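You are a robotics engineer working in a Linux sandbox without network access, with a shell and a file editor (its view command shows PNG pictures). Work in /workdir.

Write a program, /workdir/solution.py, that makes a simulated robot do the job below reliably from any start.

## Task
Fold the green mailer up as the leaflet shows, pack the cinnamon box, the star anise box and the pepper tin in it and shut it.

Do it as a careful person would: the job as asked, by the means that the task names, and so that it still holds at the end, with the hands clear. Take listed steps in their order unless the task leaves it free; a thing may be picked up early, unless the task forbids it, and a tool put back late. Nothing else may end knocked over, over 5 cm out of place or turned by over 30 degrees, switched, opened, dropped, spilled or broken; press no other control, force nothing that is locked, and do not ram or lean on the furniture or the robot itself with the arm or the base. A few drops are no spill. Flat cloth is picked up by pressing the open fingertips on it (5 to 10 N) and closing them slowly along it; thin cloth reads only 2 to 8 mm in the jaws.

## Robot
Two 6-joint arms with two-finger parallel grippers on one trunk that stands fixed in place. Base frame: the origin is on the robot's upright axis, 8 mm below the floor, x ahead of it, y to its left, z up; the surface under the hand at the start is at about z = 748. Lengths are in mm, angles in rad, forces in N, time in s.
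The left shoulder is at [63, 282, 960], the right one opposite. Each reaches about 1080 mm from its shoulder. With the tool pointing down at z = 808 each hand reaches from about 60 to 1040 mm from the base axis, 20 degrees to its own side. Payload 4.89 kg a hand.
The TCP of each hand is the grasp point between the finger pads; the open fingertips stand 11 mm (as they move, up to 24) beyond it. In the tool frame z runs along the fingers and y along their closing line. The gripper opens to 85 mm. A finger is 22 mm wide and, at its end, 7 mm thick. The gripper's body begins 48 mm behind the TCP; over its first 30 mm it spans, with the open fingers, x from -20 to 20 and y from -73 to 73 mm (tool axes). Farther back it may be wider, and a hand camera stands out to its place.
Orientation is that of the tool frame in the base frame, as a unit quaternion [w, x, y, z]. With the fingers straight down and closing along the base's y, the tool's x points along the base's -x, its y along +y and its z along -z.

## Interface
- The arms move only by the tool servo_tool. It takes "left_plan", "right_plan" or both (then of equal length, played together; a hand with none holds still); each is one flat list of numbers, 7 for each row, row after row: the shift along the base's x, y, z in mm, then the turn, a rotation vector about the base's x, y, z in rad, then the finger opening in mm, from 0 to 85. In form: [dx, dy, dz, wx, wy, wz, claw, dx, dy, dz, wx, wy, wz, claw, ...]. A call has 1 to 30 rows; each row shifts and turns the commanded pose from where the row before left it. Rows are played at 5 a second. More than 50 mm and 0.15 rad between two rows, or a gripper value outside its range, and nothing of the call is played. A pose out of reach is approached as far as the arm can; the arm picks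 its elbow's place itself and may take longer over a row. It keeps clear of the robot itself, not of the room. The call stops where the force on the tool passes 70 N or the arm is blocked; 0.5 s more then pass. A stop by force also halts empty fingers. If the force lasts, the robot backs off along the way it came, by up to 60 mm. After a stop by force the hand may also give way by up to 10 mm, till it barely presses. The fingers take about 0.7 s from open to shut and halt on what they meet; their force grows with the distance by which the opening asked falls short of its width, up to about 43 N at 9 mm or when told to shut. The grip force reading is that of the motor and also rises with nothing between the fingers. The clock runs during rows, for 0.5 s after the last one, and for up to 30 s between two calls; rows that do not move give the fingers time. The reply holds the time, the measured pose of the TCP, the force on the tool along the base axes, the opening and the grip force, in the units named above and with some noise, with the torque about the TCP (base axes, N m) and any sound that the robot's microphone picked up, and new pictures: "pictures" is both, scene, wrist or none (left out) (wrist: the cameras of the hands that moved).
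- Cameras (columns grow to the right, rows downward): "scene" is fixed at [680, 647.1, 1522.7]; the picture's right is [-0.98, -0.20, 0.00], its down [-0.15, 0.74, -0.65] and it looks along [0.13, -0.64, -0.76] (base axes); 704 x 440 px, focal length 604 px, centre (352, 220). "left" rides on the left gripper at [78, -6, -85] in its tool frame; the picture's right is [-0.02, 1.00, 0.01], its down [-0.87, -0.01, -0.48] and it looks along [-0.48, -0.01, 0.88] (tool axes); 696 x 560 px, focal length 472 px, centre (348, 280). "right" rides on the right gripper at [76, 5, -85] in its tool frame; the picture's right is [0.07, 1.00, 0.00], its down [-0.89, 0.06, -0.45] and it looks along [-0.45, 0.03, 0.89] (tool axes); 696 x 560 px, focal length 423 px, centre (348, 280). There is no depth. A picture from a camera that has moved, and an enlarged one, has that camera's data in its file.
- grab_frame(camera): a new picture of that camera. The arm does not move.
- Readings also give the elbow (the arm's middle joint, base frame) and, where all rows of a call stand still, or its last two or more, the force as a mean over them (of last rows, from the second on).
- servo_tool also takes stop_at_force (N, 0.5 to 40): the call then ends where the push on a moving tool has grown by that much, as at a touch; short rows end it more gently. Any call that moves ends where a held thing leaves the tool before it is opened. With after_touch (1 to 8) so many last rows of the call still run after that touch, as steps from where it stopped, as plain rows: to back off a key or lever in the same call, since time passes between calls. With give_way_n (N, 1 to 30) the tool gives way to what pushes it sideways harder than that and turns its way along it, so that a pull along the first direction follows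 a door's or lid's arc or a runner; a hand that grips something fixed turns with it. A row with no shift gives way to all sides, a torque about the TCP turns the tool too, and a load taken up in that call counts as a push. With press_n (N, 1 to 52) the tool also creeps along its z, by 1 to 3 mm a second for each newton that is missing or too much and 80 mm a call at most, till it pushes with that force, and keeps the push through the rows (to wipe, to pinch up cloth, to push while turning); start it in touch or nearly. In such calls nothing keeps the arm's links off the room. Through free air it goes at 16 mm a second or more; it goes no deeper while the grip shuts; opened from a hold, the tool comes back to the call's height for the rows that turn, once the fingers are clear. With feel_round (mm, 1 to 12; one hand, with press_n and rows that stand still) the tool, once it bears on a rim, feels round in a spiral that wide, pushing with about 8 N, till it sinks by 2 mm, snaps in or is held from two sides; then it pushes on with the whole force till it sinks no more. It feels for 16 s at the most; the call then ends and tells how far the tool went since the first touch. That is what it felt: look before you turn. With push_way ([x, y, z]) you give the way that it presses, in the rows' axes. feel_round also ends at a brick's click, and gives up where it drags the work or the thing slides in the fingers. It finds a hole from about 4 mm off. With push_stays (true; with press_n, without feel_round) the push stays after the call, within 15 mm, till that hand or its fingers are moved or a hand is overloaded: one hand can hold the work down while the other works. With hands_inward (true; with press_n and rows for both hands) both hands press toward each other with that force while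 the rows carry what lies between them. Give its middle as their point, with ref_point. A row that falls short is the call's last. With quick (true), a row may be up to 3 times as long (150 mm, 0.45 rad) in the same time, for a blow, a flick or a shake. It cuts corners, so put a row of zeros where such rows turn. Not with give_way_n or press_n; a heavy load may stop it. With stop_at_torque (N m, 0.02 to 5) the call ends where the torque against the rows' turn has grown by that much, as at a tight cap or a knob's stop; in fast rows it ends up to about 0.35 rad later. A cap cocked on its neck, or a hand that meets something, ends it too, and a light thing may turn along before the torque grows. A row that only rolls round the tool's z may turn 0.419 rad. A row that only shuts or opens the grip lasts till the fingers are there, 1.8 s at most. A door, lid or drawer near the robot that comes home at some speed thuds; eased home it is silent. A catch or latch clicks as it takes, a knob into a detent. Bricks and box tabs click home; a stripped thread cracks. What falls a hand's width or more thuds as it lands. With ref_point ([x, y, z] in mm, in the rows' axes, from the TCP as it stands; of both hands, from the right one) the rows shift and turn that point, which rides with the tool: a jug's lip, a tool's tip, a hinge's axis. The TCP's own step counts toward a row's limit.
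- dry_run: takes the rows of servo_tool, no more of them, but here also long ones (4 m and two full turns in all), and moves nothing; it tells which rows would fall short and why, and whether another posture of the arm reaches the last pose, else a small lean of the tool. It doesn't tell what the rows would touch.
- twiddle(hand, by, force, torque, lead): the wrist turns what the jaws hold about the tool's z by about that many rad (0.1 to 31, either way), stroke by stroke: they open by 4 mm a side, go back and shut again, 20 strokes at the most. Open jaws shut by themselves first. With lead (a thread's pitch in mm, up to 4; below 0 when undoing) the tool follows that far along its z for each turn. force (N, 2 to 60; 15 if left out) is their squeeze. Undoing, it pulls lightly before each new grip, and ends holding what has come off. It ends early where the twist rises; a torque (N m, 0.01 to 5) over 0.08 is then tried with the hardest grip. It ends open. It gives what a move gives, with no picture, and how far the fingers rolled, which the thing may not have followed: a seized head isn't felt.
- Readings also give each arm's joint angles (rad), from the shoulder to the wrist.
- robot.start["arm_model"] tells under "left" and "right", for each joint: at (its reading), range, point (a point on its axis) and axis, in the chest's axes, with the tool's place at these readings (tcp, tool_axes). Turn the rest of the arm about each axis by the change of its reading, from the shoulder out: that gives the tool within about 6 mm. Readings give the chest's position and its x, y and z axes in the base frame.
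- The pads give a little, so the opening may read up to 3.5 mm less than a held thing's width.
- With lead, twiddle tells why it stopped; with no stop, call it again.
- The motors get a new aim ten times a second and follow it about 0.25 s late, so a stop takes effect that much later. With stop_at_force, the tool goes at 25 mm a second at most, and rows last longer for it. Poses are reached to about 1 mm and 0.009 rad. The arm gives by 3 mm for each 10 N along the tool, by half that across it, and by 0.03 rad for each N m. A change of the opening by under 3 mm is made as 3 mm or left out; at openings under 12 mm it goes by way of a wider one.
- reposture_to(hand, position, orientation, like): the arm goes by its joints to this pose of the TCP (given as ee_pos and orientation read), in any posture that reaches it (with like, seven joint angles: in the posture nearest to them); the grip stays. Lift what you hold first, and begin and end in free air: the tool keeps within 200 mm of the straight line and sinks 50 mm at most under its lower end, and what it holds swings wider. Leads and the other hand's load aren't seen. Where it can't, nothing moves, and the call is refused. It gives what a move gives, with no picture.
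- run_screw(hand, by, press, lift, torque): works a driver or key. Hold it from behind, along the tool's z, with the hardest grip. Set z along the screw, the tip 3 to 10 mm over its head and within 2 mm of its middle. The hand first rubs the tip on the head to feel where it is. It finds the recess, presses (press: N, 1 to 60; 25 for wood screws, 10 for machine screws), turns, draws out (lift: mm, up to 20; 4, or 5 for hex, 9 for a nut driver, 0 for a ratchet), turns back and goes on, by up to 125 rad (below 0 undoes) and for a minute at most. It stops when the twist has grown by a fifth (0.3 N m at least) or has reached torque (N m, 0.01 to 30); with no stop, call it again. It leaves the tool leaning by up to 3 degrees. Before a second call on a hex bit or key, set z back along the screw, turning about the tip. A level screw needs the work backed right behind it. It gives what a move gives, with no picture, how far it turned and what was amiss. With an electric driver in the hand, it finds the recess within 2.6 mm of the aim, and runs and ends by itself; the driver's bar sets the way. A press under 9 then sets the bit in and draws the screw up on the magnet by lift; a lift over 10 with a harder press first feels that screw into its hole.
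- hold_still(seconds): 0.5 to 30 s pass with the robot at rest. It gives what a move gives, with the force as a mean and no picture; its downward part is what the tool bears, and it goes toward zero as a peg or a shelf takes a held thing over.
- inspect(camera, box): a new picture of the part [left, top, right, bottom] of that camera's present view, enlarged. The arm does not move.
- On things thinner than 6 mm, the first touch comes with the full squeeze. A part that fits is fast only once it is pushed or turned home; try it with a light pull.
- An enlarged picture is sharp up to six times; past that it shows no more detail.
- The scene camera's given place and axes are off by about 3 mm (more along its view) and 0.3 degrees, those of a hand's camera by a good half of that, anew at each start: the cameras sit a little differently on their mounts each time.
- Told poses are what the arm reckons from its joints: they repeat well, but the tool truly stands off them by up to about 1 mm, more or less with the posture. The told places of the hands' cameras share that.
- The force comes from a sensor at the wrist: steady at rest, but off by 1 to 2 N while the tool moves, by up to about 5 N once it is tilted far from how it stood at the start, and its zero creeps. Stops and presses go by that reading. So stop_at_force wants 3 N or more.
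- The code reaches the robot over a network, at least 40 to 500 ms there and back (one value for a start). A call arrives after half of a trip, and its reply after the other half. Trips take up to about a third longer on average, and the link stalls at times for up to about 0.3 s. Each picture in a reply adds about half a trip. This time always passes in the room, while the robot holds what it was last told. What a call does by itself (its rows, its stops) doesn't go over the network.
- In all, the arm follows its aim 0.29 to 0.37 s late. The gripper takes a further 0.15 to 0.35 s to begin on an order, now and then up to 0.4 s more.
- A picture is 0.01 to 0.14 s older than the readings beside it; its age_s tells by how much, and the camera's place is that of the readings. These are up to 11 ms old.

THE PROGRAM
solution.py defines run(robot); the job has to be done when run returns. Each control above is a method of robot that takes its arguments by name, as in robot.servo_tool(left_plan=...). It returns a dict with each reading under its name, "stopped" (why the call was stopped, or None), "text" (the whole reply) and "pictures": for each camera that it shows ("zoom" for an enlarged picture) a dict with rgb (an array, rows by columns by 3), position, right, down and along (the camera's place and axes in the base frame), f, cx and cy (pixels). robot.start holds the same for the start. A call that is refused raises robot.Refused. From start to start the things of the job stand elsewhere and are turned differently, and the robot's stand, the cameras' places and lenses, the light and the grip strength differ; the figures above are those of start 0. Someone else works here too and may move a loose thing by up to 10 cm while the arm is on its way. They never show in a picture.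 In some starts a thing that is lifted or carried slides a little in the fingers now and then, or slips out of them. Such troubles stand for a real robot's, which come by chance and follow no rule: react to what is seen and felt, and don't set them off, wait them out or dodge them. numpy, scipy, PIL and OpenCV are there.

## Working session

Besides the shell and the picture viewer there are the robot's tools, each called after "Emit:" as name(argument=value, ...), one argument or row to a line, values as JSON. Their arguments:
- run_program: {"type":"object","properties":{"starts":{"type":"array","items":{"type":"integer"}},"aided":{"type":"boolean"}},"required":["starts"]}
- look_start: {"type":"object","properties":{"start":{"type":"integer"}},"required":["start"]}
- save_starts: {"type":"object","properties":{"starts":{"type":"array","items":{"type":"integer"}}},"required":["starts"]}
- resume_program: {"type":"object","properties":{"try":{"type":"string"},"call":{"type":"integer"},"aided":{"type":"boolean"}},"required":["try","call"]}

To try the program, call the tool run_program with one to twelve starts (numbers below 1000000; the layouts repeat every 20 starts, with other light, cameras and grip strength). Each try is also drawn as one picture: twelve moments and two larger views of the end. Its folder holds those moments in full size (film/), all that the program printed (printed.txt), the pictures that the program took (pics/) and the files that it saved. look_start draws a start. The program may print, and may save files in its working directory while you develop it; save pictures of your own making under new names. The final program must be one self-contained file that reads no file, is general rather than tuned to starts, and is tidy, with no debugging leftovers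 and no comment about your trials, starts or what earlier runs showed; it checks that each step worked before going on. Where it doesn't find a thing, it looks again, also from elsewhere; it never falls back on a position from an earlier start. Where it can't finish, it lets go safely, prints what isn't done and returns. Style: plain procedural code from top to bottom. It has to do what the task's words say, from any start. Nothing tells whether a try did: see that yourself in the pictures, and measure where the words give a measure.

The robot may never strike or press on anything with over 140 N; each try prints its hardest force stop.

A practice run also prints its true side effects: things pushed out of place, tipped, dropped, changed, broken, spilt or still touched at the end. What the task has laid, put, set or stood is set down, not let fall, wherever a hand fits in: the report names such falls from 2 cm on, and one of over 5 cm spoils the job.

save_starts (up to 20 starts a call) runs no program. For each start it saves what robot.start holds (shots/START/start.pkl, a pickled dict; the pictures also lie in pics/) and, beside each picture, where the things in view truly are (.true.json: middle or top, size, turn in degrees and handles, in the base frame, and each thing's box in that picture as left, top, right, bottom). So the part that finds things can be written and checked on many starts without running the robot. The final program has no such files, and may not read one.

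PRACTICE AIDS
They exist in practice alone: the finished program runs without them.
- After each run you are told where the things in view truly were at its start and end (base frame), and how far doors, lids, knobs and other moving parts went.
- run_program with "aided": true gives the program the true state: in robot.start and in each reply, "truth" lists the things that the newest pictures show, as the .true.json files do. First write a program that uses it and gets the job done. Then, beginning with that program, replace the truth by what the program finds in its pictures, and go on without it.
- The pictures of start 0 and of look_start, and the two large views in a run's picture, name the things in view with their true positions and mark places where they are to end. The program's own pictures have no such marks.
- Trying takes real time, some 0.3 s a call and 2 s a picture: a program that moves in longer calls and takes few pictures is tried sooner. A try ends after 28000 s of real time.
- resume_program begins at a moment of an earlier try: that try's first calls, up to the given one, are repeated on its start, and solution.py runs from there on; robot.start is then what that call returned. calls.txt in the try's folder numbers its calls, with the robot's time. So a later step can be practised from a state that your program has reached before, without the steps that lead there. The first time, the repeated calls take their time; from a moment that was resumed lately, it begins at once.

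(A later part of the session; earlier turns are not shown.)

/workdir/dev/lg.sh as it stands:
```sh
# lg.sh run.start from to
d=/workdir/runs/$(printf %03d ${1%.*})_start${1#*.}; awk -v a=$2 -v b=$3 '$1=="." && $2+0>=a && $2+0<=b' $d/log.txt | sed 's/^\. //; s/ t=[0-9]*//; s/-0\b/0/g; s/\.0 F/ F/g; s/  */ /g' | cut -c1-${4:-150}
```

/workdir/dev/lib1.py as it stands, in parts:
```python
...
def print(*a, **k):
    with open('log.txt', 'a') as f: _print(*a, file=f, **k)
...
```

Emit:
run_program(
  starts=[124,130,114,115,116,118,119],
  aided=true,
)

```text
start 124: the program ran to its end; ended at 1008 s after 454 calls; force stops 0; side effects: none; picture: runs/050_start124/film.png
truly, at the start (base frame, mm): green mailer middle [421.0, 63.0, 735.0], turned -81.0 degrees; cinnamon box middle [483.0, 298.0, 743.0], turned 33.0 degrees; green mailer inside top [425.0, 64.0, 737.0], turned -81.0 degrees; star anise box middle [474.0, -241.0, 742.0], turned -34.0 degrees; pepper tin middle [335.0, 376.0, 743.0], turned 0.0 degrees; green mailer right back ear middle [514.0, -31.0, 735.0], turned to 0.0 degrees (shut 90.0, open 0.0); green mailer right lid wing middle [590.0, -9.0, 735.0], turned to 0.0 degrees (shut 90.0, open 0.0); green mailer right wall top middle [444.0, -82.0, 735.0], turned to -0.0 degrees (shut 90.0, open 0.0); green mailer right inner wall middle [449.0, -111.0, 735.0], turned to -0.0 degrees (shut 90.0, open 0.0); green mailer right outer wall middle [439.0, -52.0, 735.0], turned to -0.0 degrees (shut 90.0, open 0.0); green mailer left inner wall middle [394.0, 237.0, 735.0], turned to -0.0 degrees (shut 90.0, open 0.0); green mailer back wall middle [499.0, 75.0, 735.0], turned to -0.0 degrees (shut 90.0, open 0.0); green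 mailer lid middle [574.0, 87.0, 735.0], turned to -0.0 degrees (shut 90.0, open 0.0); green mailer left lid wing middle [560.0, 183.0, 735.0], turned to 0.0 degrees (shut 90.0, open 0.0); green mailer left back ear middle [480.0, 181.0, 735.0], turned to 0.0 degrees (shut 90.0, open 0.0); green mailer left wall top middle [398.0, 208.0, 735.0], turned to -0.0 degrees (shut 90.0, open 0.0)
truly, at the end (base frame, mm): green mailer right wall top middle [462.0, -65.0, 789.0], turned to 92.9 degrees (shut 90.0, open 0.0); green mailer left wall top middle [464.0, 107.0, 789.0], turned to 92.8 degrees (shut 90.0, open 0.0); green mailer right lid wing middle [463.0, -56.0, 768.0], turned to 92.5 degrees (shut 90.0, open 0.0); green mailer left lid wing middle [465.0, 97.0, 768.0], turned to 93.0 degrees (shut 90.0, open 0.0); green mailer right outer wall middle [462.0, -68.0, 763.0], turned to 89.5 degrees (shut 90.0, open 0.0); green mailer left outer wall middle [464.0, 110.0, 763.0], turned to 89.5 degrees (shut 90.0, open 0.0); green mailer right inner wall middle [462.0, -61.0, 763.0], turned to 86.3 degrees (shut 90.0, open 0.0); green mailer left inner wall middle [464.0, 103.0, 763.0], turned to 86.4 degrees (shut 90.0, open 0.0); green mailer lid middle [463.0, 21.0, 788.0], turned to 90.9 degrees (shut 90.0, open 0.0); green mailer tuck flap middle [414.0, 22.0, 762.0], turned to 88.7 degrees (shut 90.0, open 0.0); green mailer front wall middle [411.0, 22.0, 762.0], turned to 89.3 degrees (shut 90.0, open 0.0); green mailer back wall middle [513.0, 20.0, 762.0], turned to 91.1 degrees (shut 90.0, open 0.0)
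truly, parts that move: green mailer right back ear turns from 90 (shut) to 0 (open) degrees: 0 at the start, -23.1 to 172 on the way, 89.4 at the end; green mailer right lid wing turns from 90 (shut) to 0 (open) degrees: 0 at the start, 0 to 172 on the way, 92.5 at the end; green mailer right wall top turns from 90 (shut) to 0 (open) degrees: -0 at the start, -0 to 99 on the way, 92.9 at the end; green mailer right inner wall turns from 90 (shut) to 0 (open) degrees: -0 at the start, -0 to 99.5 on the way, 86.3 at the end; green mailer right outer wall turns from 90 (shut) to 0 (open) degrees: -0 at the start, -0 to 91 on the way, 89.5 at the end; green mailer left inner wall turns from 90 (shut) to 0 (open) degrees: -0 at the start, -0 to 100.9 on the way, 86.4 at the end; green mailer back wall turns from 90 (shut) to 0 (open) degrees: -0 at the start, -0 to 146 on the way, 91.1 at the end; green mailer lid turns from 90 (shut) to 0 (open) degrees: -0 at the start, -27 to 90.9 on the way, 90.9 at the end

start 130: the program ran to its end; ended at 1023 s after 490 calls; force stops 0; side effects: none; picture: runs/050_start130/film.png
truly, at the start (base frame, mm): green mailer middle [795.0, 31.0, 732.0], turned -70.0 degrees; cinnamon box middle [718.0, 309.0, 741.0], turned 61.0 degrees; green mailer inside top [799.0, 32.0, 734.0], turned -70.0 degrees; star anise box middle [828.0, 237.0, 739.0], turned 37.0 degrees; pepper tin middle [752.0, -267.0, 741.0], turned 130.0 degrees; green mailer right front ear middle [761.0, -93.0, 732.0], turned to -0.0 degrees (shut 90.0, open 0.0); green mailer left inner wall middle [736.0, 192.0, 732.0], turned to -0.0 degrees (shut 90.0, open 0.0); green mailer front wall middle [724.0, 5.0, 732.0], turned to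 0.0 degrees (shut 90.0, open 0.0); green mailer right inner wall middle [854.0, -131.0, 732.0], turned to -0.0 degrees (shut 90.0, open 0.0); green mailer left wall top middle [746.0, 165.0, 732.0], turned to -0.0 degrees (shut 90.0, open 0.0); green mailer right wall top middle [844.0, -104.0, 732.0], turned to -0.0 degrees (shut 90.0, open 0.0); green mailer right outer wall middle [834.0, -75.0, 732.0], turned to -0.0 degrees (shut 90.0, open 0.0); green mailer left front ear middle [689.0, 103.0, 732.0], turned to -0.0 degrees (shut 90.0, open 0.0); green mailer left outer wall middle [757.0, 137.0, 732.0], turned to -0.0 degrees (shut 90.0, open 0.0); green mailer left back ear middle [830.0, 155.0, 732.0], turned to 0.0 degrees (shut 90.0, open 0.0); green mailer right back ear middle [902.0, -42.0, 732.0], turned to 0.0 degrees (shut 90.0, open 0.0)
truly, at the end (base frame, mm): green mailer right wall top middle [748.0, -65.0, 786.0], turned to 86.7 degrees (shut 90.0, open 0.0); green mailer left wall top middle [745.0, 101.0, 786.0], turned to 86.5 degrees (shut 90.0, open 0.0); green mailer right lid wing middle [749.0, -56.0, 765.0], turned to 91.6 degrees (shut 90.0, open 0.0); green mailer right outer wall middle [748.0, -68.0, 759.0], turned to 89.5 degrees (shut 90.0, open 0.0); green mailer left lid wing middle [747.0, 92.0, 765.0], turned to 92.2 degrees (shut 90.0, open 0.0); green mailer left outer wall middle [745.0, 105.0, 759.0], turned to 89.5 degrees (shut 90.0, open 0.0); green mailer right inner wall middle [748.0, -61.0, 760.0], turned to 92.5 degrees (shut 90.0, open 0.0); green mailer left inner wall middle [745.0, 98.0, 760.0], turned to 92.7 degrees (shut 90.0, open 0.0); green mailer front wall middle [697.0, 18.0, 759.0], turned to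 89.5 degrees (shut 90.0, open 0.0); green mailer tuck flap middle [700.0, 18.0, 759.0], turned to 88.5 degrees (shut 90.0, open 0.0); green mailer lid middle [747.0, 18.0, 784.0], turned to 91.0 degrees (shut 90.0, open 0.0); green mailer back wall middle [796.0, 19.0, 759.0], turned to 91.0 degrees (shut 90.0, open 0.0)
truly, parts that move: green mailer right front ear turns from 90 (shut) to 0 (open) degrees: -0 at the start, -9.3 to 172 on the way, 89.4 at the end; green mailer left inner wall turns from 90 (shut) to 0 (open) degrees: -0 at the start, -0 to 107.2 on the way, 92.7 at the end; green mailer front wall turns from 90 (shut) to 0 (open) degrees: 0 at the start, 0 to 140.9 on the way, 89.5 at the end; green mailer right inner wall turns from 90 (shut) to 0 (open) degrees: -0 at the start, -0 to 100.1 on the way, 92.5 at the end; green mailer left wall top turns from 90 (shut) to 0 (open) degrees: -0 at the start, -0.4 to 98.3 on the way, 86.5 at the end; green mailer right wall top turns from 90 (shut) to 0 (open) degrees: -0 at the start, -0 to 98.9 on the way, 86.7 at the end; green mailer right outer wall turns from 90 (shut) to 0 (open) degrees: -0 at the start, -0.1 to 90.6 on the way, 89.5 at the end; green mailer left front ear turns from 90 (shut) to 0 (open) degrees: -0 at the start, -9.3 to 172 on the way, 89.4 at the end

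start 114: the program ran to its end; ended at 979 s after 452 calls; force stops 2, the hardest at 127 N; side effects: none; picture: runs/050_start114/film.png
truly, at the start (base frame, mm): green mailer middle [662.0, 26.0, 732.0], turned -88.0 degrees; cinnamon box middle [748.0, -293.0, 740.0], turned 147.0 degrees; green mailer inside top [667.0, 26.0, 733.0], turned -88.0 degrees; star anise box middle [857.0, 236.0, 739.0], turned -5.0 degrees; pepper tin middle [625.0, 286.0, 739.0], turned 14.0 degrees; green mailer right inner wall middle [668.0, -168.0, 732.0], turned to -0.0 degrees (shut 90.0, open 0.0); green mailer right wall top middle [667.0, -134.0, 732.0], turned to -0.0 degrees (shut 90.0, open 0.0); green mailer left inner wall middle [656.0, 220.0, 732.0], turned to -0.0 degrees (shut 90.0, open 0.0); green mailer right front ear middle [582.0, -92.0, 732.0], turned to -0.0 degrees (shut 90.0, open 0.0); green mailer right outer wall middle [666.0, -100.0, 732.0], turned to -0.0 degrees (shut 90.0, open 0.0); green mailer left wall top middle [657.0, 187.0, 732.0], turned to -0.0 degrees (shut 90.0, open 0.0); green mailer left outer wall middle [658.0, 153.0, 732.0], turned to -0.0 degrees (shut 90.0, open 0.0); green mailer left front ear middle [575.0, 139.0, 732.0], turned to -0.0 degrees (shut 90.0, open 0.0); green mailer right back ear middle [749.0, -87.0, 732.0], turned to 0.0 degrees (shut 90.0, open 0.0); green mailer left back ear middle [742.0, 144.0, 732.0], turned to 0.0 degrees (shut 90.0, open 0.0); green mailer front wall middle [578.0, 24.0, 732.0], turned to 0.0 degrees (shut 90.0, open 0.0)
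truly, at the end (base frame, mm): green mailer middle [664.0, 37.0, 732.0], turned -101.0 degrees; cinnamon box middle [818.0, -300.0, 740.0], turned 180.0 degrees; green mailer inside top [669.0, 36.0, 733.0], turned -101.0 degrees; star anise box middle [679.0, -15.0, 742.0], turned -9.0 degrees; pepper tin middle [666.0, 79.0, 742.0], turned -2.0 degrees; green mailer right lid wing middle [695.0, -78.0, 846.0], turned to 1.3 degrees (shut 90.0, open 0.0); green mailer right wall top middle [646.0, -54.0, 793.0], turned to 94.4 degrees (shut 90.0, open 0.0); green mailer tuck flap middle [715.0, 27.0, 926.0], turned to -0.0 degrees (shut 90.0, open 0.0); green mailer left lid wing middle [737.0, 131.0, 846.0], turned to 0.6 degrees (shut 90.0, open 0.0); green mailer left wall top middle [683.0, 127.0, 793.0], turned to 94.2 degrees (shut 90.0, open 0.0); green mailer left front ear middle [653.0, 133.0, 761.0], turned to 89.5 degrees (shut 90.0, open 0.0); green mailer right outer wall middle [646.0, -57.0, 763.0], turned to 89.6 degrees (shut 90.0, open 0.0); green mailer right inner wall middle [647.0, -50.0, 763.0], turned to 85.0 degrees (shut 90.0, open 0.0); green mailer left outer wall middle [683.0, 131.0, 763.0], turned to 89.6 degrees (shut 90.0, open 0.0); green mailer left inner wall middle [682.0, 124.0, 763.0], turned to 85.1 degrees (shut 90.0, open 0.0); green mailer front wall middle [611.0, 48.0, 762.0], turned to 90.2 degrees (shut 90.0, open 0.0)
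truly, parts that move: green mailer right inner wall turns from 90 (shut) to 0 (open) degrees: -0 at the start, -0 to 102.4 on the way, 85 at the end; green mailer right wall top turns from 90 (shut) to 0 (open) degrees: -0 at the start, -0 to 98.3 on the way, 94.4 at the end; green mailer left inner wall turns from 90 (shut) to 0 (open) degrees: -0 at the start, -0 to 109.6 on the way, 85.1 at the end; green mailer right front ear turns from 90 (shut) to 0 (open) degrees: -0 at the start, -12.5 to 172 on the way, 89.5 at the end; green mailer right outer wall turns from 90 (shut) to 0 (open) degrees: -0 at the start, -0.1 to 90.7 on the way, 89.6 at the end; green mailer left wall top turns from 90 (shut) to 0 (open) degrees: -0 at the start, -0.4 to 97.9 on the way, 94.2 at the end; green mailer left outer wall turns from 90 (shut) to 0 (open) degrees: -0 at the start, -0 to 90.9 on the way, 89.6 at the end; green mailer left front ear turns from 90 (shut) to 0 (open) degrees: -0 at the start, -12.5 to 172 on the way, 89.5 at the end
Trouble in trying to pack the pepper tin: the pepper tin could not be picked up
Trouble in trying to pack the pepper tin: stopped in row 6 (left hand): the force on the tool passed its limit at 127 N (the readings are from after the stop); the commanded pose is now the measured one
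Trouble in trying to pack the pepper tin: stopped in row 6 (left hand): the force on the tool passed its limit at 104 N (the readings are from after the stop); the commanded pose is now the measured one
Stopped, since the tries to pack the pepper tin failed. Not done: pack the pepper tin, pack the cinnamon box, fold the right wing, fold the tuck flap, fold the left wing, shut the lid

start 115: the program ran to its end; ended at 1095 s after 445 calls; force stops 0; side effects: none; picture: runs/050_start115/film.png
truly, at the start (base frame, mm): green mailer middle [434.0, -64.0, 734.0], turned -93.0 degrees; cinnamon box middle [566.0, 238.0, 742.0], turned 101.0 degrees; green mailer inside top [438.0, -65.0, 736.0], turned -93.0 degrees; star anise box middle [513.0, 370.0, 741.0], turned -126.0 degrees; pepper tin middle [419.0, -296.0, 741.0], turned -52.0 degrees; green mailer right back ear middle [505.0, -177.0, 734.0], turned to 0.0 degrees (shut 90.0, open 0.0); green mailer right inner wall middle [424.0, -240.0, 734.0], turned to -0.0 degrees (shut 90.0, open 0.0); green mailer right wall top middle [426.0, -211.0, 734.0], turned to -0.0 degrees (shut 90.0, open 0.0); green mailer right lid wing middle [583.0, -170.0, 734.0], turned to 0.0 degrees (shut 90.0, open 0.0); green mailer right outer wall middle [427.0, -181.0, 734.0], turned to -0.0 degrees (shut 90.0, open 0.0); green mailer back wall middle [512.0, -69.0, 734.0], turned to -0.0 degrees (shut 90.0, open 0.0); green mailer right front ear middle [351.0, -168.0, 734.0], turned to -0.0 degrees (shut 90.0, open 0.0); green mailer lid middle [588.0, -73.0, 734.0], turned to -0.0 degrees (shut 90.0, open 0.0); green mailer left inner wall middle [443.0, 111.0, 734.0], turned to -0.0 degrees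 (shut 90.0, open 0.0); green mailer tuck flap middle [661.0, -77.0, 734.0], turned to -0.0 degrees (shut 90.0, open 0.0); green mailer left wall top middle [442.0, 82.0, 734.0], turned to -0.0 degrees (shut 90.0, open 0.0)
truly, at the end (base frame, mm): green mailer left wall top middle [460.0, 67.0, 788.0], turned to 90.4 degrees (shut 90.0, open 0.0); green mailer right wall top middle [460.0, -106.0, 788.0], turned to 90.5 degrees (shut 90.0, open 0.0); green mailer left lid wing middle [461.0, 57.0, 766.0], turned to 93.3 degrees (shut 90.0, open 0.0); green mailer left outer wall middle [460.0, 70.0, 761.0], turned to 89.5 degrees (shut 90.0, open 0.0); green mailer right lid wing middle [461.0, -96.0, 766.0], turned to 94.0 degrees (shut 90.0, open 0.0); green mailer right outer wall middle [460.0, -109.0, 761.0], turned to 89.5 degrees (shut 90.0, open 0.0); green mailer left inner wall middle [460.0, 63.0, 762.0], turned to 88.9 degrees (shut 90.0, open 0.0); green mailer right inner wall middle [460.0, -102.0, 762.0], turned to 88.7 degrees (shut 90.0, open 0.0); green mailer lid middle [461.0, -20.0, 786.0], turned to 91.5 degrees (shut 90.0, open 0.0); green mailer front wall middle [408.0, -20.0, 761.0], turned to 89.6 degrees (shut 90.0, open 0.0); green mailer tuck flap middle [411.0, -20.0, 760.0], turned to 88.0 degrees (shut 90.0, open 0.0); green mailer back wall middle [511.0, -20.0, 761.0], turned to 90.9 degrees (shut 90.0, open 0.0)
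truly, parts that move: green mailer right back ear turns from 90 (shut) to 0 (open) degrees: 0 at the start, -40.4 to 172 on the way, 89.4 at the end; green mailer right inner wall turns from 90 (shut) to 0 (open) degrees: -0 at the start, -0 to 101.9 on the way, 88.7 at the end; green mailer right wall top turns from 90 (shut) to 0 (open) degrees: -0 at the start, -0 to 98.2 on the way, 90.5 at the end; green mailer right lid wing turns from 90 (shut) to 0 (open) degrees: 0 at the start, 0 to 172 on the way, 94 at the end; green mailer right outer wall turns from 90 (shut) to 0 (open) degrees: -0 at the start, -0.1 to 91 on the way, 89.5 at the end; green mailer back wall turns from 90 (shut) to 0 (open) degrees: -0 at the start, -0 to 151 on the way, 90.9 at the end; green mailer right front ear turns from 90 (shut) to 0 (open) degrees: -0 at the start, -10.5 to 172 on the way, 89.4 at the end; green mailer lid turns from 90 (shut) to 0 (open) degrees: -0 at the start, -26.4 to 91.5 on the way, 91.5 at the end

start 116: the program ran to its end; ended at 1058 s after 448 calls; force stops 0; side effects: none; picture: runs/050_start116/film.png
truly, at the start (base frame, mm): green mailer middle [417.0, -52.0, 741.0], turned -52.0 degrees; cinnamon box middle [390.0, 239.0, 749.0], turned -177.0 degrees; green mailer inside top [420.0, -49.0, 742.0], turned -52.0 degrees; star anise box middle [317.0, -290.0, 749.0], turned 76.0 degrees; pepper tin middle [527.0, 253.0, 748.0], turned 102.0 degrees; green mailer tuck flap middle [621.0, 108.0, 741.0], turned to -0.0 degrees (shut 90.0, open 0.0); green mailer left lid wing middle [495.0, 134.0, 741.0], turned to 0.0 degrees (shut 90.0, open 0.0); green mailer right inner wall middle [532.0, -200.0, 741.0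], turned to -0.0 degrees (shut 90.0, open 0.0); green mailer right wall top middle [511.0, -173.0, 741.0], turned to -0.0 degrees (shut 90.0, open 0.0); green mailer right back ear middle [551.0, -83.0, 741.0], turned to 0.0 degrees (shut 90.0, open 0.0); green mailer lid middle [555.0, 56.0, 741.0], turned to -0.0 degrees (shut 90.0, open 0.0); green mailer right outer wall middle [489.0, -145.0, 741.0], turned to -0.0 degrees (shut 90.0, open 0.0); mailer leaflet middle [776.0, 30.0, 872.0], turned -91.0 degrees; green mailer right lid wing middle [616.0, -21.0, 741.0], turned to 0.0 degrees (shut 90.0, open 0.0); green mailer left back ear middle [419.0, 86.0, 741.0], turned to 0.0 degrees (shut 90.0, open 0.0); green mailer back wall middle [487.0, 3.0, 741.0], turned to -0.0 degrees (shut 90.0, open 0.0)
truly, at the end (base frame, mm): green mailer right wall top middle [459.0, -102.0, 805.0], turned to 89.9 degrees (shut 90.0, open 0.0); green mailer left wall top middle [458.0, 64.0, 805.0], turned to 89.8 degrees (shut 90.0, open 0.0); green mailer right lid wing middle [461.0, -92.0, 779.0], turned to 92.2 degrees (shut 90.0, open 0.0); green mailer right outer wall middle [459.0, -105.0, 773.0], turned to 89.6 degrees (shut 90.0, open 0.0); green mailer left lid wing middle [460.0, 54.0, 779.0], turned to 94.3 degrees (shut 90.0, open 0.0); green mailer right inner wall middle [459.0, -98.0, 774.0], turned to 89.4 degrees (shut 90.0, open 0.0); green mailer left outer wall middle [458.0, 67.0, 773.0], turned to 89.6 degrees (shut 90.0, open 0.0); green mailer left inner wall middle [458.0, 60.0, 774.0], turned to 89.6 degrees (shut 90.0, open 0.0); green mailer lid middle [460.0, -19.0, 803.0], turned to 91.4 degrees (shut 90.0, open 0.0); green mailer front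 wall middle [402.0, -19.0, 773.0], turned to 89.8 degrees (shut 90.0, open 0.0); green mailer tuck flap middle [405.0, -19.0, 772.0], turned to 88.2 degrees (shut 90.0, open 0.0); green mailer back wall middle [516.0, -18.0, 773.0], turned to 90.6 degrees (shut 90.0, open 0.0); mailer leaflet middle [776.0, 30.0, 872.0], turned -91.0 degrees
truly, parts that move: green mailer tuck flap turns from 90 (shut) to 0 (open) degrees: -0 at the start, -0.1 to 123.1 on the way, 88.2 at the end; green mailer left lid wing turns from 90 (shut) to 0 (open) degrees: 0 at the start, 0 to 172 on the way, 94.3 at the end; green mailer right inner wall turns from 90 (shut) to 0 (open) degrees: -0 at the start, -0 to 104.9 on the way, 89.4 at the end; green mailer right wall top turns from 90 (shut) to 0 (open) degrees: -0 at the start, -0 to 98.3 on the way, 89.9 at the end; green mailer right back ear turns from 90 (shut) to 0 (open) degrees: 0 at the start, -39.2 to 171.9 on the way, 89.5 at the end; green mailer lid turns from 90 (shut) to 0 (open) degrees: -0 at the start, -24.3 to 91.4 on the way, 91.4 at the end; green mailer right outer wall turns from 90 (shut) to 0 (open) degrees: -0 at the start, -0.1 to 90.8 on the way, 89.6 at the end; green mailer right lid wing turns from 90 (shut) to 0 (open) degrees: 0 at the start, 0 to 172 on the way, 92.2 at the end

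start 118: the program ran to its end; ended at 1235 s after 484 calls; force stops 0; side effects: none; picture: runs/050_start118/film.png
truly, at the start (base frame, mm): green mailer middle [381.0, -8.0, 735.0], turned -80.0 degrees; green mailer inside top [385.0, -7.0, 736.0], turned -80.0 degrees; star anise box middle [500.0, 264.0, 743.0], turned -19.0 degrees; pepper tin middle [419.0, -268.0, 742.0], turned -146.0 degrees; mailer leaflet middle [832.0, -79.0, 866.0], turned -88.0 degrees; green mailer right lid wing middle [548.0, -72.0, 735.0], turned to 0.0 degrees (shut 90.0, open 0.0); green mailer left lid wing middle [516.0, 109.0, 735.0], turned to 0.0 degrees (shut 90.0, open 0.0); green mailer right back ear middle [474.0, -97.0, 735.0], turned to 0.0 degrees (shut 90.0, open 0.0); green mailer left back ear middle [438.0, 107.0, 735.0], turned to 0.0 degrees (shut 90.0, open 0.0); green mailer right inner wall middle [411.0, -175.0, 735.0], turned to -0.0 degrees (shut 90.0, open 0.0); green mailer left inner wall middle [351.0, 159.0, 735.0], turned to -0.0 degrees (shut 90.0, open 0.0); green mailer right wall top middle [406.0, -147.0, 735.0], turned to -0.0 degrees (shut 90.0, open 0.0); green mailer tuck flap middle [603.0, 31.0, 735.0], turned to -0.0 degrees (shut 90.0, open 0.0); green mailer left wall top middle [356.0, 130.0, 735.0], turned to -0.0 degrees (shut 90.0, open 0.0); green mailer right outer wall middle [400.0, -117.0, 735.0], turned to -0.0 degrees (shut 90.0, open 0.0)
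truly, at the end (base frame, mm): green mailer middle [463.0, -3.0, 735.0], turned -92.0 degrees; cinnamon box middle [468.0, -1.0, 746.0], turned -2.0 degrees; green mailer inside top [467.0, -3.0, 736.0], turned -92.0 degrees; green mailer left lid wing middle [464.0, 69.0, 802.0], turned to 93.3 degrees (shut 90.0, open 0.0); green mailer right lid wing middle [459.0, -75.0, 802.0], turned to 93.1 degrees (shut 90.0, open 0.0); green mailer tuck flap middle [412.0, -1.0, 838.0], turned to 56.7 degrees (shut 90.0, open 0.0); green mailer left wall top middle [465.0, 78.0, 788.0], turned to 91.5 degrees (shut 90.0, open 0.0); green mailer right wall top middle [460.0, -84.0, 788.0], turned to 91.8 degrees (shut 90.0, open 0.0); green mailer lid middle [473.0, -3.0, 817.0], turned to 52.6 degrees (shut 90.0, open 0.0); green mailer left outer wall middle [466.0, 82.0, 761.0], turned to 89.5 degrees (shut 90.0, open 0.0); green mailer right outer wall middle [460.0, -88.0, 761.0], turned to 89.5 degrees (shut 90.0, open 0.0); green mailer left inner wall middle [465.0, 75.0, 762.0], turned to 87.7 degrees (shut 90.0, open 0.0); green mailer right inner wall middle [460.0, -80.0, 762.0], turned to 87.4 degrees (shut 90.0, open 0.0); green mailer front wall middle [412.0, -1.0, 761.0], turned to 90.7 degrees (shut 90.0, open 0.0); green mailer back wall middle [513.0, -5.0, 761.0], turned to 91.1 degrees (shut 90.0, open 0.0)
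truly, parts that move: green mailer right lid wing turns from 90 (shut) to 0 (open) degrees: 0 at the start, -0.1 to 172 on the way, 93.1 at the end; green mailer left lid wing turns from 90 (shut) to 0 (open) degrees: 0 at the start, 0 to 172 on the way, 93.3 at the end; green mailer right back ear turns from 90 (shut) to 0 (open) degrees: 0 at the start, -40 to 172 on the way, 89.4 at the end; green mailer left back ear turns from 90 (shut) to 0 (open) degrees: 0 at the start, -40 to 172 on the way, 89.4 at the end; green mailer right inner wall turns from 90 (shut) to 0 (open) degrees: -0 at the start, -0 to 99.1 on the way, 87.4 at the end; green mailer left inner wall turns from 90 (shut) to 0 (open) degrees: -0 at the start, -0 to 109.8 on the way, 87.7 at the end; green mailer right wall top turns from 90 (shut) to 0 (open) degrees: -0 at the start, -0 to 98.2 on the way, 91.8 at the end; green mailer tuck flap turns from 90 (shut) to 0 (open) degrees: -0 at the start, -0.4 to 121.3 on the way, 56.7 at the end
Stopped, since the tries to shut the lid failed. Not done: shut the lid

start 119: the program ran to its end; ended at 995 s after 445 calls; force stops 0; side effects: none; picture: runs/050_start119/film.png
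truly, at the start (base frame, mm): green mailer middle [494.0, -29.0, 745.0], turned -101.0 degrees; cinnamon box middle [372.0, -318.0, 752.0], turned -6.0 degrees; green mailer inside top [499.0, -30.0, 747.0], turned -101.0 degrees; star anise box middle [662.0, 318.0, 752.0], turned 53.0 degrees; pepper tin middle [712.0, 132.0, 752.0], turned 137.0 degrees; green mailer left inner wall middle [530.0, 158.0, 745.0], turned to -0.0 degrees (shut 90.0, open 0.0); green mailer left back ear middle [599.0, 69.0, 745.0], turned to 0.0 degrees (shut 90.0, open 0.0); green mailer left wall top middle [524.0, 127.0, 745.0], turned to -0.0 degrees (shut 90.0, open 0.0); green mailer right inner wall middle [459.0, -216.0, 745.0], turned to -0.0 degrees (shut 90.0, open 0.0); green mailer right wall top middle [465.0, -185.0, 745.0], turned to -0.0 degrees (shut 90.0, open 0.0); green mailer right back ear middle [556.0, -158.0, 745.0], turned to 0.0 degrees (shut 90.0, open 0.0); green mailer left lid wing middle [681.0, 43.0, 745.0], turned to 0.0 degrees (shut 90.0, open 0.0); green mailer right outer wall middle [471.0, -152.0, 745.0], turned to -0.0 degrees (shut 90.0, open 0.0); green mailer left outer wall middle [518.0, 94.0, 745.0], turned to -0.0 degrees (shut 90.0, open 0.0); green mailer right lid wing middle [642.0, -164.0, 745.0], turned to 0.0 degrees (shut 90.0, open 0.0); green mailer right front ear middle [390.0, -127.0, 745.0], turned to -0.0 degrees (shut 90.0, open 0.0)
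truly, at the end (base frame, mm): green mailer right wall top middle [471.0, -115.0, 805.0], turned to 92.0 degrees (shut 90.0, open 0.0); green mailer left wall top middle [476.0, 69.0, 805.0], turned to 92.1 degrees (shut 90.0, open 0.0); green mailer left lid wing middle [477.0, 60.0, 781.0], turned to 91.9 degrees (shut 90.0, open 0.0); green mailer right lid wing middle [472.0, -106.0, 781.0], turned to 92.7 degrees (shut 90.0, open 0.0); green mailer right outer wall middle [471.0, -118.0, 775.0], turned to 89.5 degrees (shut 90.0, open 0.0); green mailer left outer wall middle [476.0, 72.0, 775.0], turned to 89.5 degrees (shut 90.0, open 0.0); green mailer left inner wall middle [476.0, 65.0, 776.0], turned to 87.2 degrees (shut 90.0, open 0.0); green mailer right inner wall middle [471.0, -111.0, 776.0], turned to 87.3 degrees (shut 90.0, open 0.0); green mailer lid middle [474.0, -23.0, 803.0], turned to 91.2 degrees (shut 90.0, open 0.0); green mailer front wall middle [417.0, -22.0, 775.0], turned to 89.2 degrees (shut 90.0, open 0.0); green mailer tuck flap middle [420.0, -22.0, 774.0], turned to 88.3 degrees (shut 90.0, open 0.0); green mailer back wall middle [529.0, -24.0, 775.0], turned to 91.2 degrees (shut 90.0, open 0.0)
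truly, parts that move: green mailer left inner wall turns from 90 (shut) to 0 (open) degrees: -0 at the start, -0 to 108.7 on the way, 87.2 at the end; green mailer left back ear turns from 90 (shut) to 0 (open) degrees: 0 at the start, -43.2 to 172 on the way, 89.5 at the end; green mailer left wall top turns from 90 (shut) to 0 (open) degrees: -0 at the start, -0.5 to 98.4 on the way, 92.1 at the end; green mailer right inner wall turns from 90 (shut) to 0 (open) degrees: -0 at the start, -0 to 109.5 on the way, 87.3 at the end; green mailer right wall top turns from 90 (shut) to 0 (open) degrees: -0 at the start, -0 to 98.1 on the way, 92 at the end; green mailer right back ear turns from 90 (shut) to 0 (open) degrees: 0 at the start, -43.2 to 172 on the way, 89.5 at the end; green mailer left lid wing turns from 90 (shut) to 0 (open) degrees: 0 at the start, 0 to 172 on the way, 91.9 at the end; green mailer right outer wall turns from 90 (shut) to 0 (open) degrees: -0 at the start, -0 to 91 on the way, 89.5 at the end
```

```bash
cd /workdir && cat > dev/odd.sh <<'E'
# only the unusual lines of the last n runs
cd /workdir; for d in $(ls -d runs/*|tail -${1:-1}); do echo "== ${d#runs/} $(tail -1 $d/log.txt)"; grep -v '^\. ' $d/log.txt | grep -v "heard: click" | grep 'AGAIN\|^  ' | sed 's/; the commanded.*//; s/, approached as far as the arm can//' | cut -c1-160; done
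E
sh dev/odd.sh 7; grep -v '^\. ' runs/050_start114/log.txt | grep pack | cut -c1-150; grep "pack\b\|pick:\|lies_in\|held" runs/050_start114/log.txt | grep '^\. ' | sed 's/^\. //; s/ t=[0-9]*//; s/  */ /g' | awk '($1=="held"?$2:$1)+0>345' | cut -c1-110 | head -60; echo; grep shut_lid runs/050_start118/log.txt | sed 's/^\. //; s/ t=[0-9]*//; s/  */ /g' | head -18 | cut -c1-150
```

```text
== 050_start114 end t=978
  MOVED 350 pepp 697 371 775 > 647 183 739 rel 45 17 108 tilt 0
  ! 351 pack stopped in row 12 (left hand): the held thing left the tool
  ! 364 pack stopped in row 18 (left hand): the held thing left the tool
  MOVED 373 star 681 -25 742 > 682 -29 742 rel -5 -100 61 tilt 0
  MOVED 385 star 684 -27 742 > 681 -34 742 rel -3 -107 58 tilt 0
  MOVED 403 star 683 -29 742 > 685 -33 742 rel -3 -102 60 tilt 0
  EXC RuntimeError('the pepper tin could not be picked up') pack:842 pick:747
  MOVED 406 star 685 -33 742 > 682 -23 742 rel 1 -92 61 tilt 0
  MOVED 417 star 682 -22 742 > 676 -38 742 rel -5 -116 53 tilt 0
  ! 432 pick stopped in row 6 (left hand): the force on the tool passed its limit at 127 N (the readings are from after the
  EXC RuntimeError('stopped in row 6 (left hand): the force on the tool passed its limit at 127 N (the readings are  pack:841 put_aside:801 pick:737 move:251
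pack pepp AGAIN @412  | lies -43 -6 10 yaw 0 tilt 0 aim -47 25
  ! 446 pick stopped in row 6 (left hand): the force on the tool passed its limit at 104 N (the readings are from after the
  EXC RuntimeError('stopped in row 6 (left hand): the force on the tool passed its limit at 104 N (the readings are  pack:841 put_aside:801 pick:737 move:251
pack pepp AGAIN AGAIN @438  | lies -42 -6 10 yaw 0 tilt 0 aim -47 25
== 050_start115 end t=1094
  MOVED 396 star 491 -69 744 > 481 -64 745 rel -41 73 94 tilt 0
== 050_start116 end t=1056
  MOVED 399 star 500 -59 752 > 484 -64 753 rel -32 81 102 tilt 1
== 050_start118 end t=1234
shut_lid AGAIN @444  |
shut_lid AGAIN AGAIN @464  |
== 050_start119 end t=994
  ! 38 pick stopped in row 4 (left hand): the held thing left the tool
== 050_start124 end t=1008
  MOVED 25 pepp 335 376 778 > 405 380 743 rel 91 8 65 tilt 0
  ! 26 put_aside stopped in row 7 (left hand): the held thing left the tool
== 050_start130 end t=1023
prise_front_wall AGAIN @86 fw=30 |
  ! 400 pack stopped in row 7 (left hand): the held thing left the tool
pack star @322  | lies 45 22 10 yaw 0 tilt 0 aim 45 21
  ! 351 pack stopped in row 12 (left hand): the held thing left the tool; the commanded pose is now the measured one
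  ! 364 pack stopped in row 18 (left hand): the held thing left the tool; the commanded pose is now the measured one
  EXC RuntimeError('the pepper tin could not be picked up') pack:842 pick:747
pack pepp @342  | lies -45 -6 10 yaw 0 tilt 0 aim -47 25
  EXC RuntimeError('stopped in row 6 (left hand): the force on the tool passed its limit at 127 N (the readings are  pack:841 put_aside:801 pick:737 m
pack pepp AGAIN @412  | lies -43 -6 10 yaw 0 tilt 0 aim -47 25
  EXC RuntimeError('stopped in row 6 (left hand): the force on the tool passed its limit at 104 N (the readings are  pack:841 put_aside:801 pick:737 m
pack pepp AGAIN AGAIN @438  | lies -42 -6 10 yaw 0 tilt 0 aim -47 25
346 pick:15 L[-354 26 39] w69.1 F[-1 -1 1] box -0 -0 0
348 pick:19 L[-353 26 14] w69.1 F[-1 0 1] box -0 -0 0
349 pick:20 L[-353 28 9] w43.7 F[-0 0 1] box -0 -0 0
held 349 pepp 697 371 739 > 697 371 775 rel -2 0 22 tilt 0
350 pick:21 L[-353 28 45] w43.7 F[-0 -0 0] box -0 -0 0
351 pack:17 L[-132 -7 103] w39.7 F[-1 -0 0] box -0 -0 0
359 pick:15 L[-165 -20 39] w69.1 F[-0 -0 1] box 0 -0 0
361 pick:19 L[-164 -19 14] w69.1 F[-0 -0 1] box 0 -0 0
362 pick:20 L[-165 -17 9] w43.7 F[-0 -0 1] box 0 -0 0
held 362 pepp 647 183 739 > 647 183 775 rel -1 0 21 tilt 0
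363 pick:21 L[-164 -17 45] w43.7 F[-1 -0 -0] box 0 -0 0
held 363 pepp 647 183 775 > 657 65 742 rel 58 -15 84 tilt 0
364 pack:17 L[-30 25 92] w38.8 F[-1 0 0] box 0 -0 0
372 pick:15 L[-50 -5 59] w75.6 F[-8 1 39] low=90 box -3 1 0
374 pick:19 L[-49 -4 59] w72.5 F[-0 -2 5] box 1 1 0
375 pick:24 L[-49 -4 59] w72.5 F[0 -2 6] box 1 1 0
378 pick:15 L[-48 -5 60] w74.7 F[-6 -2 42] box -3 1 -1
380 pick:19 L[-49 -4 59] w71.6 F[-1 -3 8] box -2 2 -1
381 pick:24 L[-49 -4 59] w71.6 F[-1 -3 7] box -2 2 -1
384 pick:15 L[-51 -2 60] w74.7 F[-9 -1 45] box -2 2 -1
held 385 pepp 659 65 742 > 658 58 742 rel 20 -15 55 tilt 0
386 pick:19 L[-52 -1 57] w71.3 F[0 -1 3] box 5 -1 -3
387 pick:24 L[-52 -1 58] w71.6 F[0 -1 4] box 5 -0 -3
390 pick:15 L[-43 -3 61] w74.1 F[-7 0 42] box 4 -1 -4
392 pick:19 L[-43 -3 60] w70.7 F[0 -3 6] box 4 -0 -4
held 392 pepp 659 60 742 > 661 64 742 rel 18 0 58 tilt 0
393 pick:24 L[-44 -2 59] w69.8 F[-0 -1 2] box 0 1 -5
396 pick:15 L[-49 -2 59] w74.7 F[-10 -3 44] box 0 1 -5
398 pick:19 L[-49 -1 60] w71.3 F[-1 -3 7] box 1 2 -5
399 pick:24 L[-49 -1 59] w70.7 F[-1 -3 7] box 1 2 -5
402 pick:15 L[-48 1 60] w75.3 F[-9 -0 44] box 0 3 -6
held 403 pepp 663 63 742 > 664 59 742 rel 18 -10 57 tilt 0
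404 pick:19 L[-49 2 59] w71.3 F[-0 -1 5] box 4 4 -5
405 pick:24 L[-49 2 59] w71.3 F[-0 -1 6] box 4 4 -5
held 406 pepp 664 59 742 > 663 71 742 rel 20 2 58 tilt 0
416 pick:15 L[-50 -6 57] w75.3 F[-10 -5 35] box -1 1 -0
held 417 pepp 664 71 742 > 662 55 742 rel 8 -23 56 tilt 0
418 pick:19 L[-51 -5 55] w72.5 F[1 0 3] box 16 -2 -2
419 pick:24 L[-51 -5 55] w71.9 F[1 0 3] box 16 -2 -2
held 421 star 676 -37 742 > 677 -32 742 rel -14 -88 44 tilt 0
held 421 pepp 662 56 742 > 663 62 742 rel 0 6 43 tilt 0
422 pick:15 L[-30 -7 40] w70.7 F[0 -1 1] box 7 -1 -3
held 425 star 677 -32 742 > 677 -27 742 rel -12 -89 43 tilt 0
held 425 pepp 663 62 742 > 664 66 742 rel 1 4 42 tilt 0
426 pick:15 L[-36 -6 39] w70.4 F[0 -0 0] box 2 -0 -3
428 pick:19 L[-36 -6 25] w70.4 F[0 -1 1] box 2 -0 -3
429 pick:24 L[-36 -6 26] w70.4 F[0 -0 1] box 2 -0 -3
432 pick:15 L[-42 -5 59] w70.4 F[-0 -0 1] lwt=95 box 0 -1 -3
held 441 star 678 -23 742 > 679 -18 742 rel -12 -90 44 tilt 0
held 441 pepp 665 70 742 > 666 75 742 rel 0 3 43 tilt 0
442 pick:15 L[-45 -8 40] w70.4 F[0 -0 0] lwt=93 box -6 -1 -1
446 pick:15 L[-49 -7 58] w70.4 F[-0 0 0] box -8 -1 0

424 shut_lid:18 R[-0 66 179] w58.4 F[0 -0 1] L[-175 89 53] w0.0 F[-1 1 -4] box 0 -0 1
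425 shut_lid:20 R[-0 -9 116] w58.8 F[-0 0 3] l=43 tf=74 box 0 -0 1
426 shut_lid:21 L[5 61 38] w0.0 F[-0 4 -3] box 0 -1 1
427 shut_lid:23 R[0 -15 104] w44.1 F[-1 -3 4] l=46 tf=96 box 0 -2 1
428 shut_lid:23 R[0 -17 93] w36.8 F[0 -3 5] l=51 tf=117 box 0 -1 1
429 shut_lid:23 R[0 -19 85] w35.3 F[0 -2 5] l=54 tf=121 box 0 -2 1
430 shut_lid:23 R[-0 -24 78] w36.0 F[-1 -2 6] l=61 tf=117 box 0 -2 1
431 shut_lid:25 R[-0 -29 79] w43.8 F[2 1 3] l=65 tf=90 box 0 -3 1
432 shut_lid:25 R[-1 -32 72] w42.7 F[1 -1 2] l=73 tf=80 box -1 -2 1
! 432 shut_lid stopped in row 3 (right hand): the held thing left the tool; the commanded pose is now the measured one
433 shut_lid:25 R[-0 -32 68] w42.3 F[-1 -1 4] L[5 62 37] w0.0 F[-1 1 -4] l=76 tf=74 box 0 -1 1
434 shut_lid:25 R[-0 -32 62] w41.6 F[0 -2 4] l=82 tf=66 box 0 -1 1
435 shut_lid:25 R[-0 -32 59] w43.0 F[-1 0 11] l=85 tf=53 box 0 -1 1
436 shut_lid:25 R[0 -31 58] w44.4 F[4 -1 19] fw=92 tf=50 box 0 -1 1
437 shut_lid:26 R[-0 -31 57] w44.4 F[3 -0 19] tf=48 box 0 -1 1
438 shut_lid:27 R[-0 -33 73] w41.3 F[-0 0 1] L[5 71 37] w0.0 F[-2 1 -4] l=75 tf=56 box 0 -1 1
! 438 shut_lid stopped in row 4 (right hand): the held thing left the tool; the commanded pose is now the measured one
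439 shut_lid:27 R[-0 -32 110] w41.3 F[0 -0 1] L[5 86 37] w0.0 F[-2 1 -3] l=52 box 0 -1 1
```

```bash
cd /workdir
python3 - <<'E'
import glob,re,numpy as np
for d in sorted(glob.glob('runs/04[78]*')+glob.glob('runs/050*')):
    S=[eval(l) for l in open(d+'/states.txt')]; e=[s for s in S if 'shut' in s[0]]
    if not e: continue
    b,H=e[0][3]['b'],e[0][3]['H']; st={}; o=[]
    for l in open(d+'/log.txt'):
        if l.startswith('. ') and 'shut_lid:' in l:
            st.update({k:int(v) for k,v in re.findall(r' (l|tf)=(-?\d+)',l)})
            if re.search('shut_lid:2[0356]',l) and len(o)<10: o.append('%d/%d:%s'%(st.get('l',0),st.get('tf',0),re.search(r'F\[\S+ \S+ (\S+)\]',l)[1]))
    print(d[14:],'in at %.0f'%(90-np.degrees(np.arcsin((H-6)/(2*b-3.5)))),*o)
E
grep -A22 "^prepare" runs/050_start130/log.txt | tail -9 | cut -c1-150;  sh dev/lg.sh 50.130 72 84; grep "^prise_front" runs/050_start130/log.txt; sh dev/lg.sh 50.116 397 406
```

```text
11 in at 64 42/76:4 46/96:5 47/116:4 53/121:3 53/128:5 63/120:5 67/103:4 75/101:4 82/97:4 88/91:4
12 in at 60 47/66:3 53/87:4 61/114:5 68/120:3 72/111:1 71/103:0 76/100:3 84/96:1 90/90:2 92/88:7
57 in at 63 45/73:4 50/95:5 58/120:5 56/122:2 63/117:4 68/103:2 75/101:2 82/97:3 89/90:2 89/90:9
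7 in at 61 47/68:2 54/93:4 56/121:3 58/123:2 64/117:3 68/106:3 75/101:5 82/97:5 90/89:2 90/89:11
8 in at 64 45/72:2 50/90:3 58/114:3 61/119:1 65/112:2 69/103:1 77/100:2 83/96:1 89/90:2 92/88:6
100 in at 63 46/69:3 50/92:5 57/115:6 62/121:4 62/113:6 67/103:3 75/101:4 82/97:4 89/90:4 91/89:10
101 in at 63 43/76:3 48/96:4 55/118:4 55/122:2 63/117:4 68/103:2 75/101:3 82/97:3 89/91:3 91/89:11
109 in at 58 40/80:2 48/96:3 54/116:4 56/120:4 63/115:3 68/104:-0 74/102:3 82/97:1 88/92:2 92/88:4
113 in at 61 48/66:3 52/84:4 60/110:4 67/116:3 71/108:3 71/103:2 78/99:3 84/95:3 91/89:4 91/89:12
115 in at 62 44/76:3 48/97:4 48/118:5 55/124:5 62/118:6 66/104:3 74/102:5 81/98:5 89/90:2 92/88:8
116 in at 59 43/77:1 53/95:2 53/119:1 56/123:2 64/117:2 68/104:0 76/101:1 82/96:1 89/91:0 91/88:9
118 in at 62 43/74:3 46/96:4 51/117:5 54/121:5 61/117:6 65/90:3 73/80:2 76/74:4 82/66:4 85/53:11
119 in at 60 42/78:2 50/96:4 57/119:3 57/122:2 64/116:3 68/104:1 75/101:2 82/97:2 88/91:3 91/88:7
124 in at 61 43/76:3 47/95:4 54/116:5 56/120:4 62/115:5 66/104:4 74/101:3 81/98:4 88/91:3 91/89:8
130 in at 61 47/69:3 51/90:4 59/114:4 59/119:3 64/115:4 69/104:3 76/100:4 84/95:2 90/89:3 90/89:9
. 76 prise:8 t=146 R[26 -114 1] w0.0 F[3 -3 9] L[20 11 10] w0.0 F[2 -14 47]  box 1 1 -0
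. 77 prise:12 t=147 R[26 -112 1] w0.0 F[2 -13 12] L[20 11 10] w0.0 F[3 -4 46]  box 1 2 -0
. 78 prise:12 t=149 R[26 -112 1] w0.0 F[4 -26 15] L[20 11 10] w0.0 F[4 6 42]  box 1 2 -0
. 79 prise:12 t=150 R[26 -112 1] w0.0 F[5 -29 16] L[20 11 10] w0.0 F[5 11 41]  box 1 2 -0
. 80 prise:12 t=151 R[26 -112 1] w0.0 F[4 -33 17] L[20 11 10] w0.0 F[5 14 41]  box 1 2 -0
. 81 prise:17 t=156 R[26 -83 36] w0.0 F[1 -0 0] L[19 11 10] w0.0 F[3 11 42]  box -0 4 -0
. 82 prise:18 t=157 R[26 -107 51] w0.0 F[0 -0 0] L[20 11 10] w0.0 F[-1 -14 47]  box -0 4 -0
. 83 look:2 t=160 R[26 -107 78] w0.0 F[0 0 0] L[21 11 53] w0.0 F[3 -0 -2]  box -0 4 -0
. 84 look:6 t=162 R[161 -135 232] w84.8 F[0 -0 -0] L[-160 -134 232] w84.8 F[2 -0 0]  box -0 4 -0
72 press:7 L[20 11 10] w0 F[2 -10 29] box 1 1 0
73 press:7 L[20 11 10] w0 F[2 -14 44] box 1 1 0
74 press:7 L[20 11 10] w0 F[1 -15 48] box 1 1 0
75 prise:6 R[26 -118 8] w0 F[-1 0 0] L[20 11 10] w0 F[2 -15 48] box 1 1 0
76 prise:8 R[26 -114 1] w0 F[3 -3 9] L[20 11 10] w0 F[2 -14 47] box 1 1 0
77 prise:12 R[26 -112 1] w0 F[2 -13 12] L[20 11 10] w0 F[3 -4 46] box 1 2 0
78 prise:12 R[26 -112 1] w0 F[4 -26 15] L[20 11 10] w0 F[4 6 42] box 1 2 0
79 prise:12 R[26 -112 1] w0 F[5 -29 16] L[20 11 10] w0 F[5 11 41] box 1 2 0
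80 prise:12 R[26 -112 1] w0 F[4 -33 17] L[20 11 10] w0 F[5 14 41] box 1 2 0
81 prise:17 R[26 -83 36] w0 F[1 0 0] L[19 11 10] w0 F[3 11 42] box 0 4 0
82 prise:18 R[26 -107 51] w0 F[0 0 0] L[20 11 10] w0 F[-1 -14 47] box 0 4 0
83 look:2 R[26 -107 78] w0 F[0 0 0] L[21 11 53] w0 F[3 0 -2] box 0 4 0
84 look:6 R[161 -135 232] w84.8 F[0 0 0] L[-160 -134 232] w84.8 F[2 0 0] box 0 4 0
prise_front_wall @60  | err 0 2 -1 
prise_front_wall AGAIN @86 fw=30 |
398 hold_front_wall:4 L[-32 -58 50] w50.6 F[0 -1 0] box 0 -1 0
399 hold_front_wall:6 L[-32 -57 50] w2.9 F[0 0 0] box -1 1 0
400 hold_front_wall:11 L[-31 -57 51] w2.9 F[0 0 -1] box 0 0 0 tilt 1
401 hold_front_wall:12 L[-31 -56 50] w3.2 F[0 -4 25] box 0 1 0
402 fold_flap:10 R[33 56 206] w50.6 F[-2 -1 -1] L[-31 -56 50] w3.2 F[-1 -3 24] box 0 1 0
403 fold_flap:12 R[33 57 206] w2.9 F[-2 -1 -2] L[-31 -56 50] w3.2 F[0 -3 24] box 0 1 0
404 fold_flap:13 R[34 96 177] w3.2 F[-6 -13 44] L[-32 -56 50] w2.9 F[0 0 22] bw=84 liw=88 lwt=92 l=-24 tf=87 box 0 1 0
405 fold_flap:14 R[34 98 176] w2.9 F[-9 -9 37] L[-31 -55 50] w2.9 F[1 0 21] liw=90 lwt=90 tf=90 box 0 2 0
406 fold_flap:15 R[34 22 191] w3.2 F[-2 -1 1] L[-31 -55 50] w3.2 F[4 -1 21] bw=91 l=4 tf=55 box 0 2 0
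```

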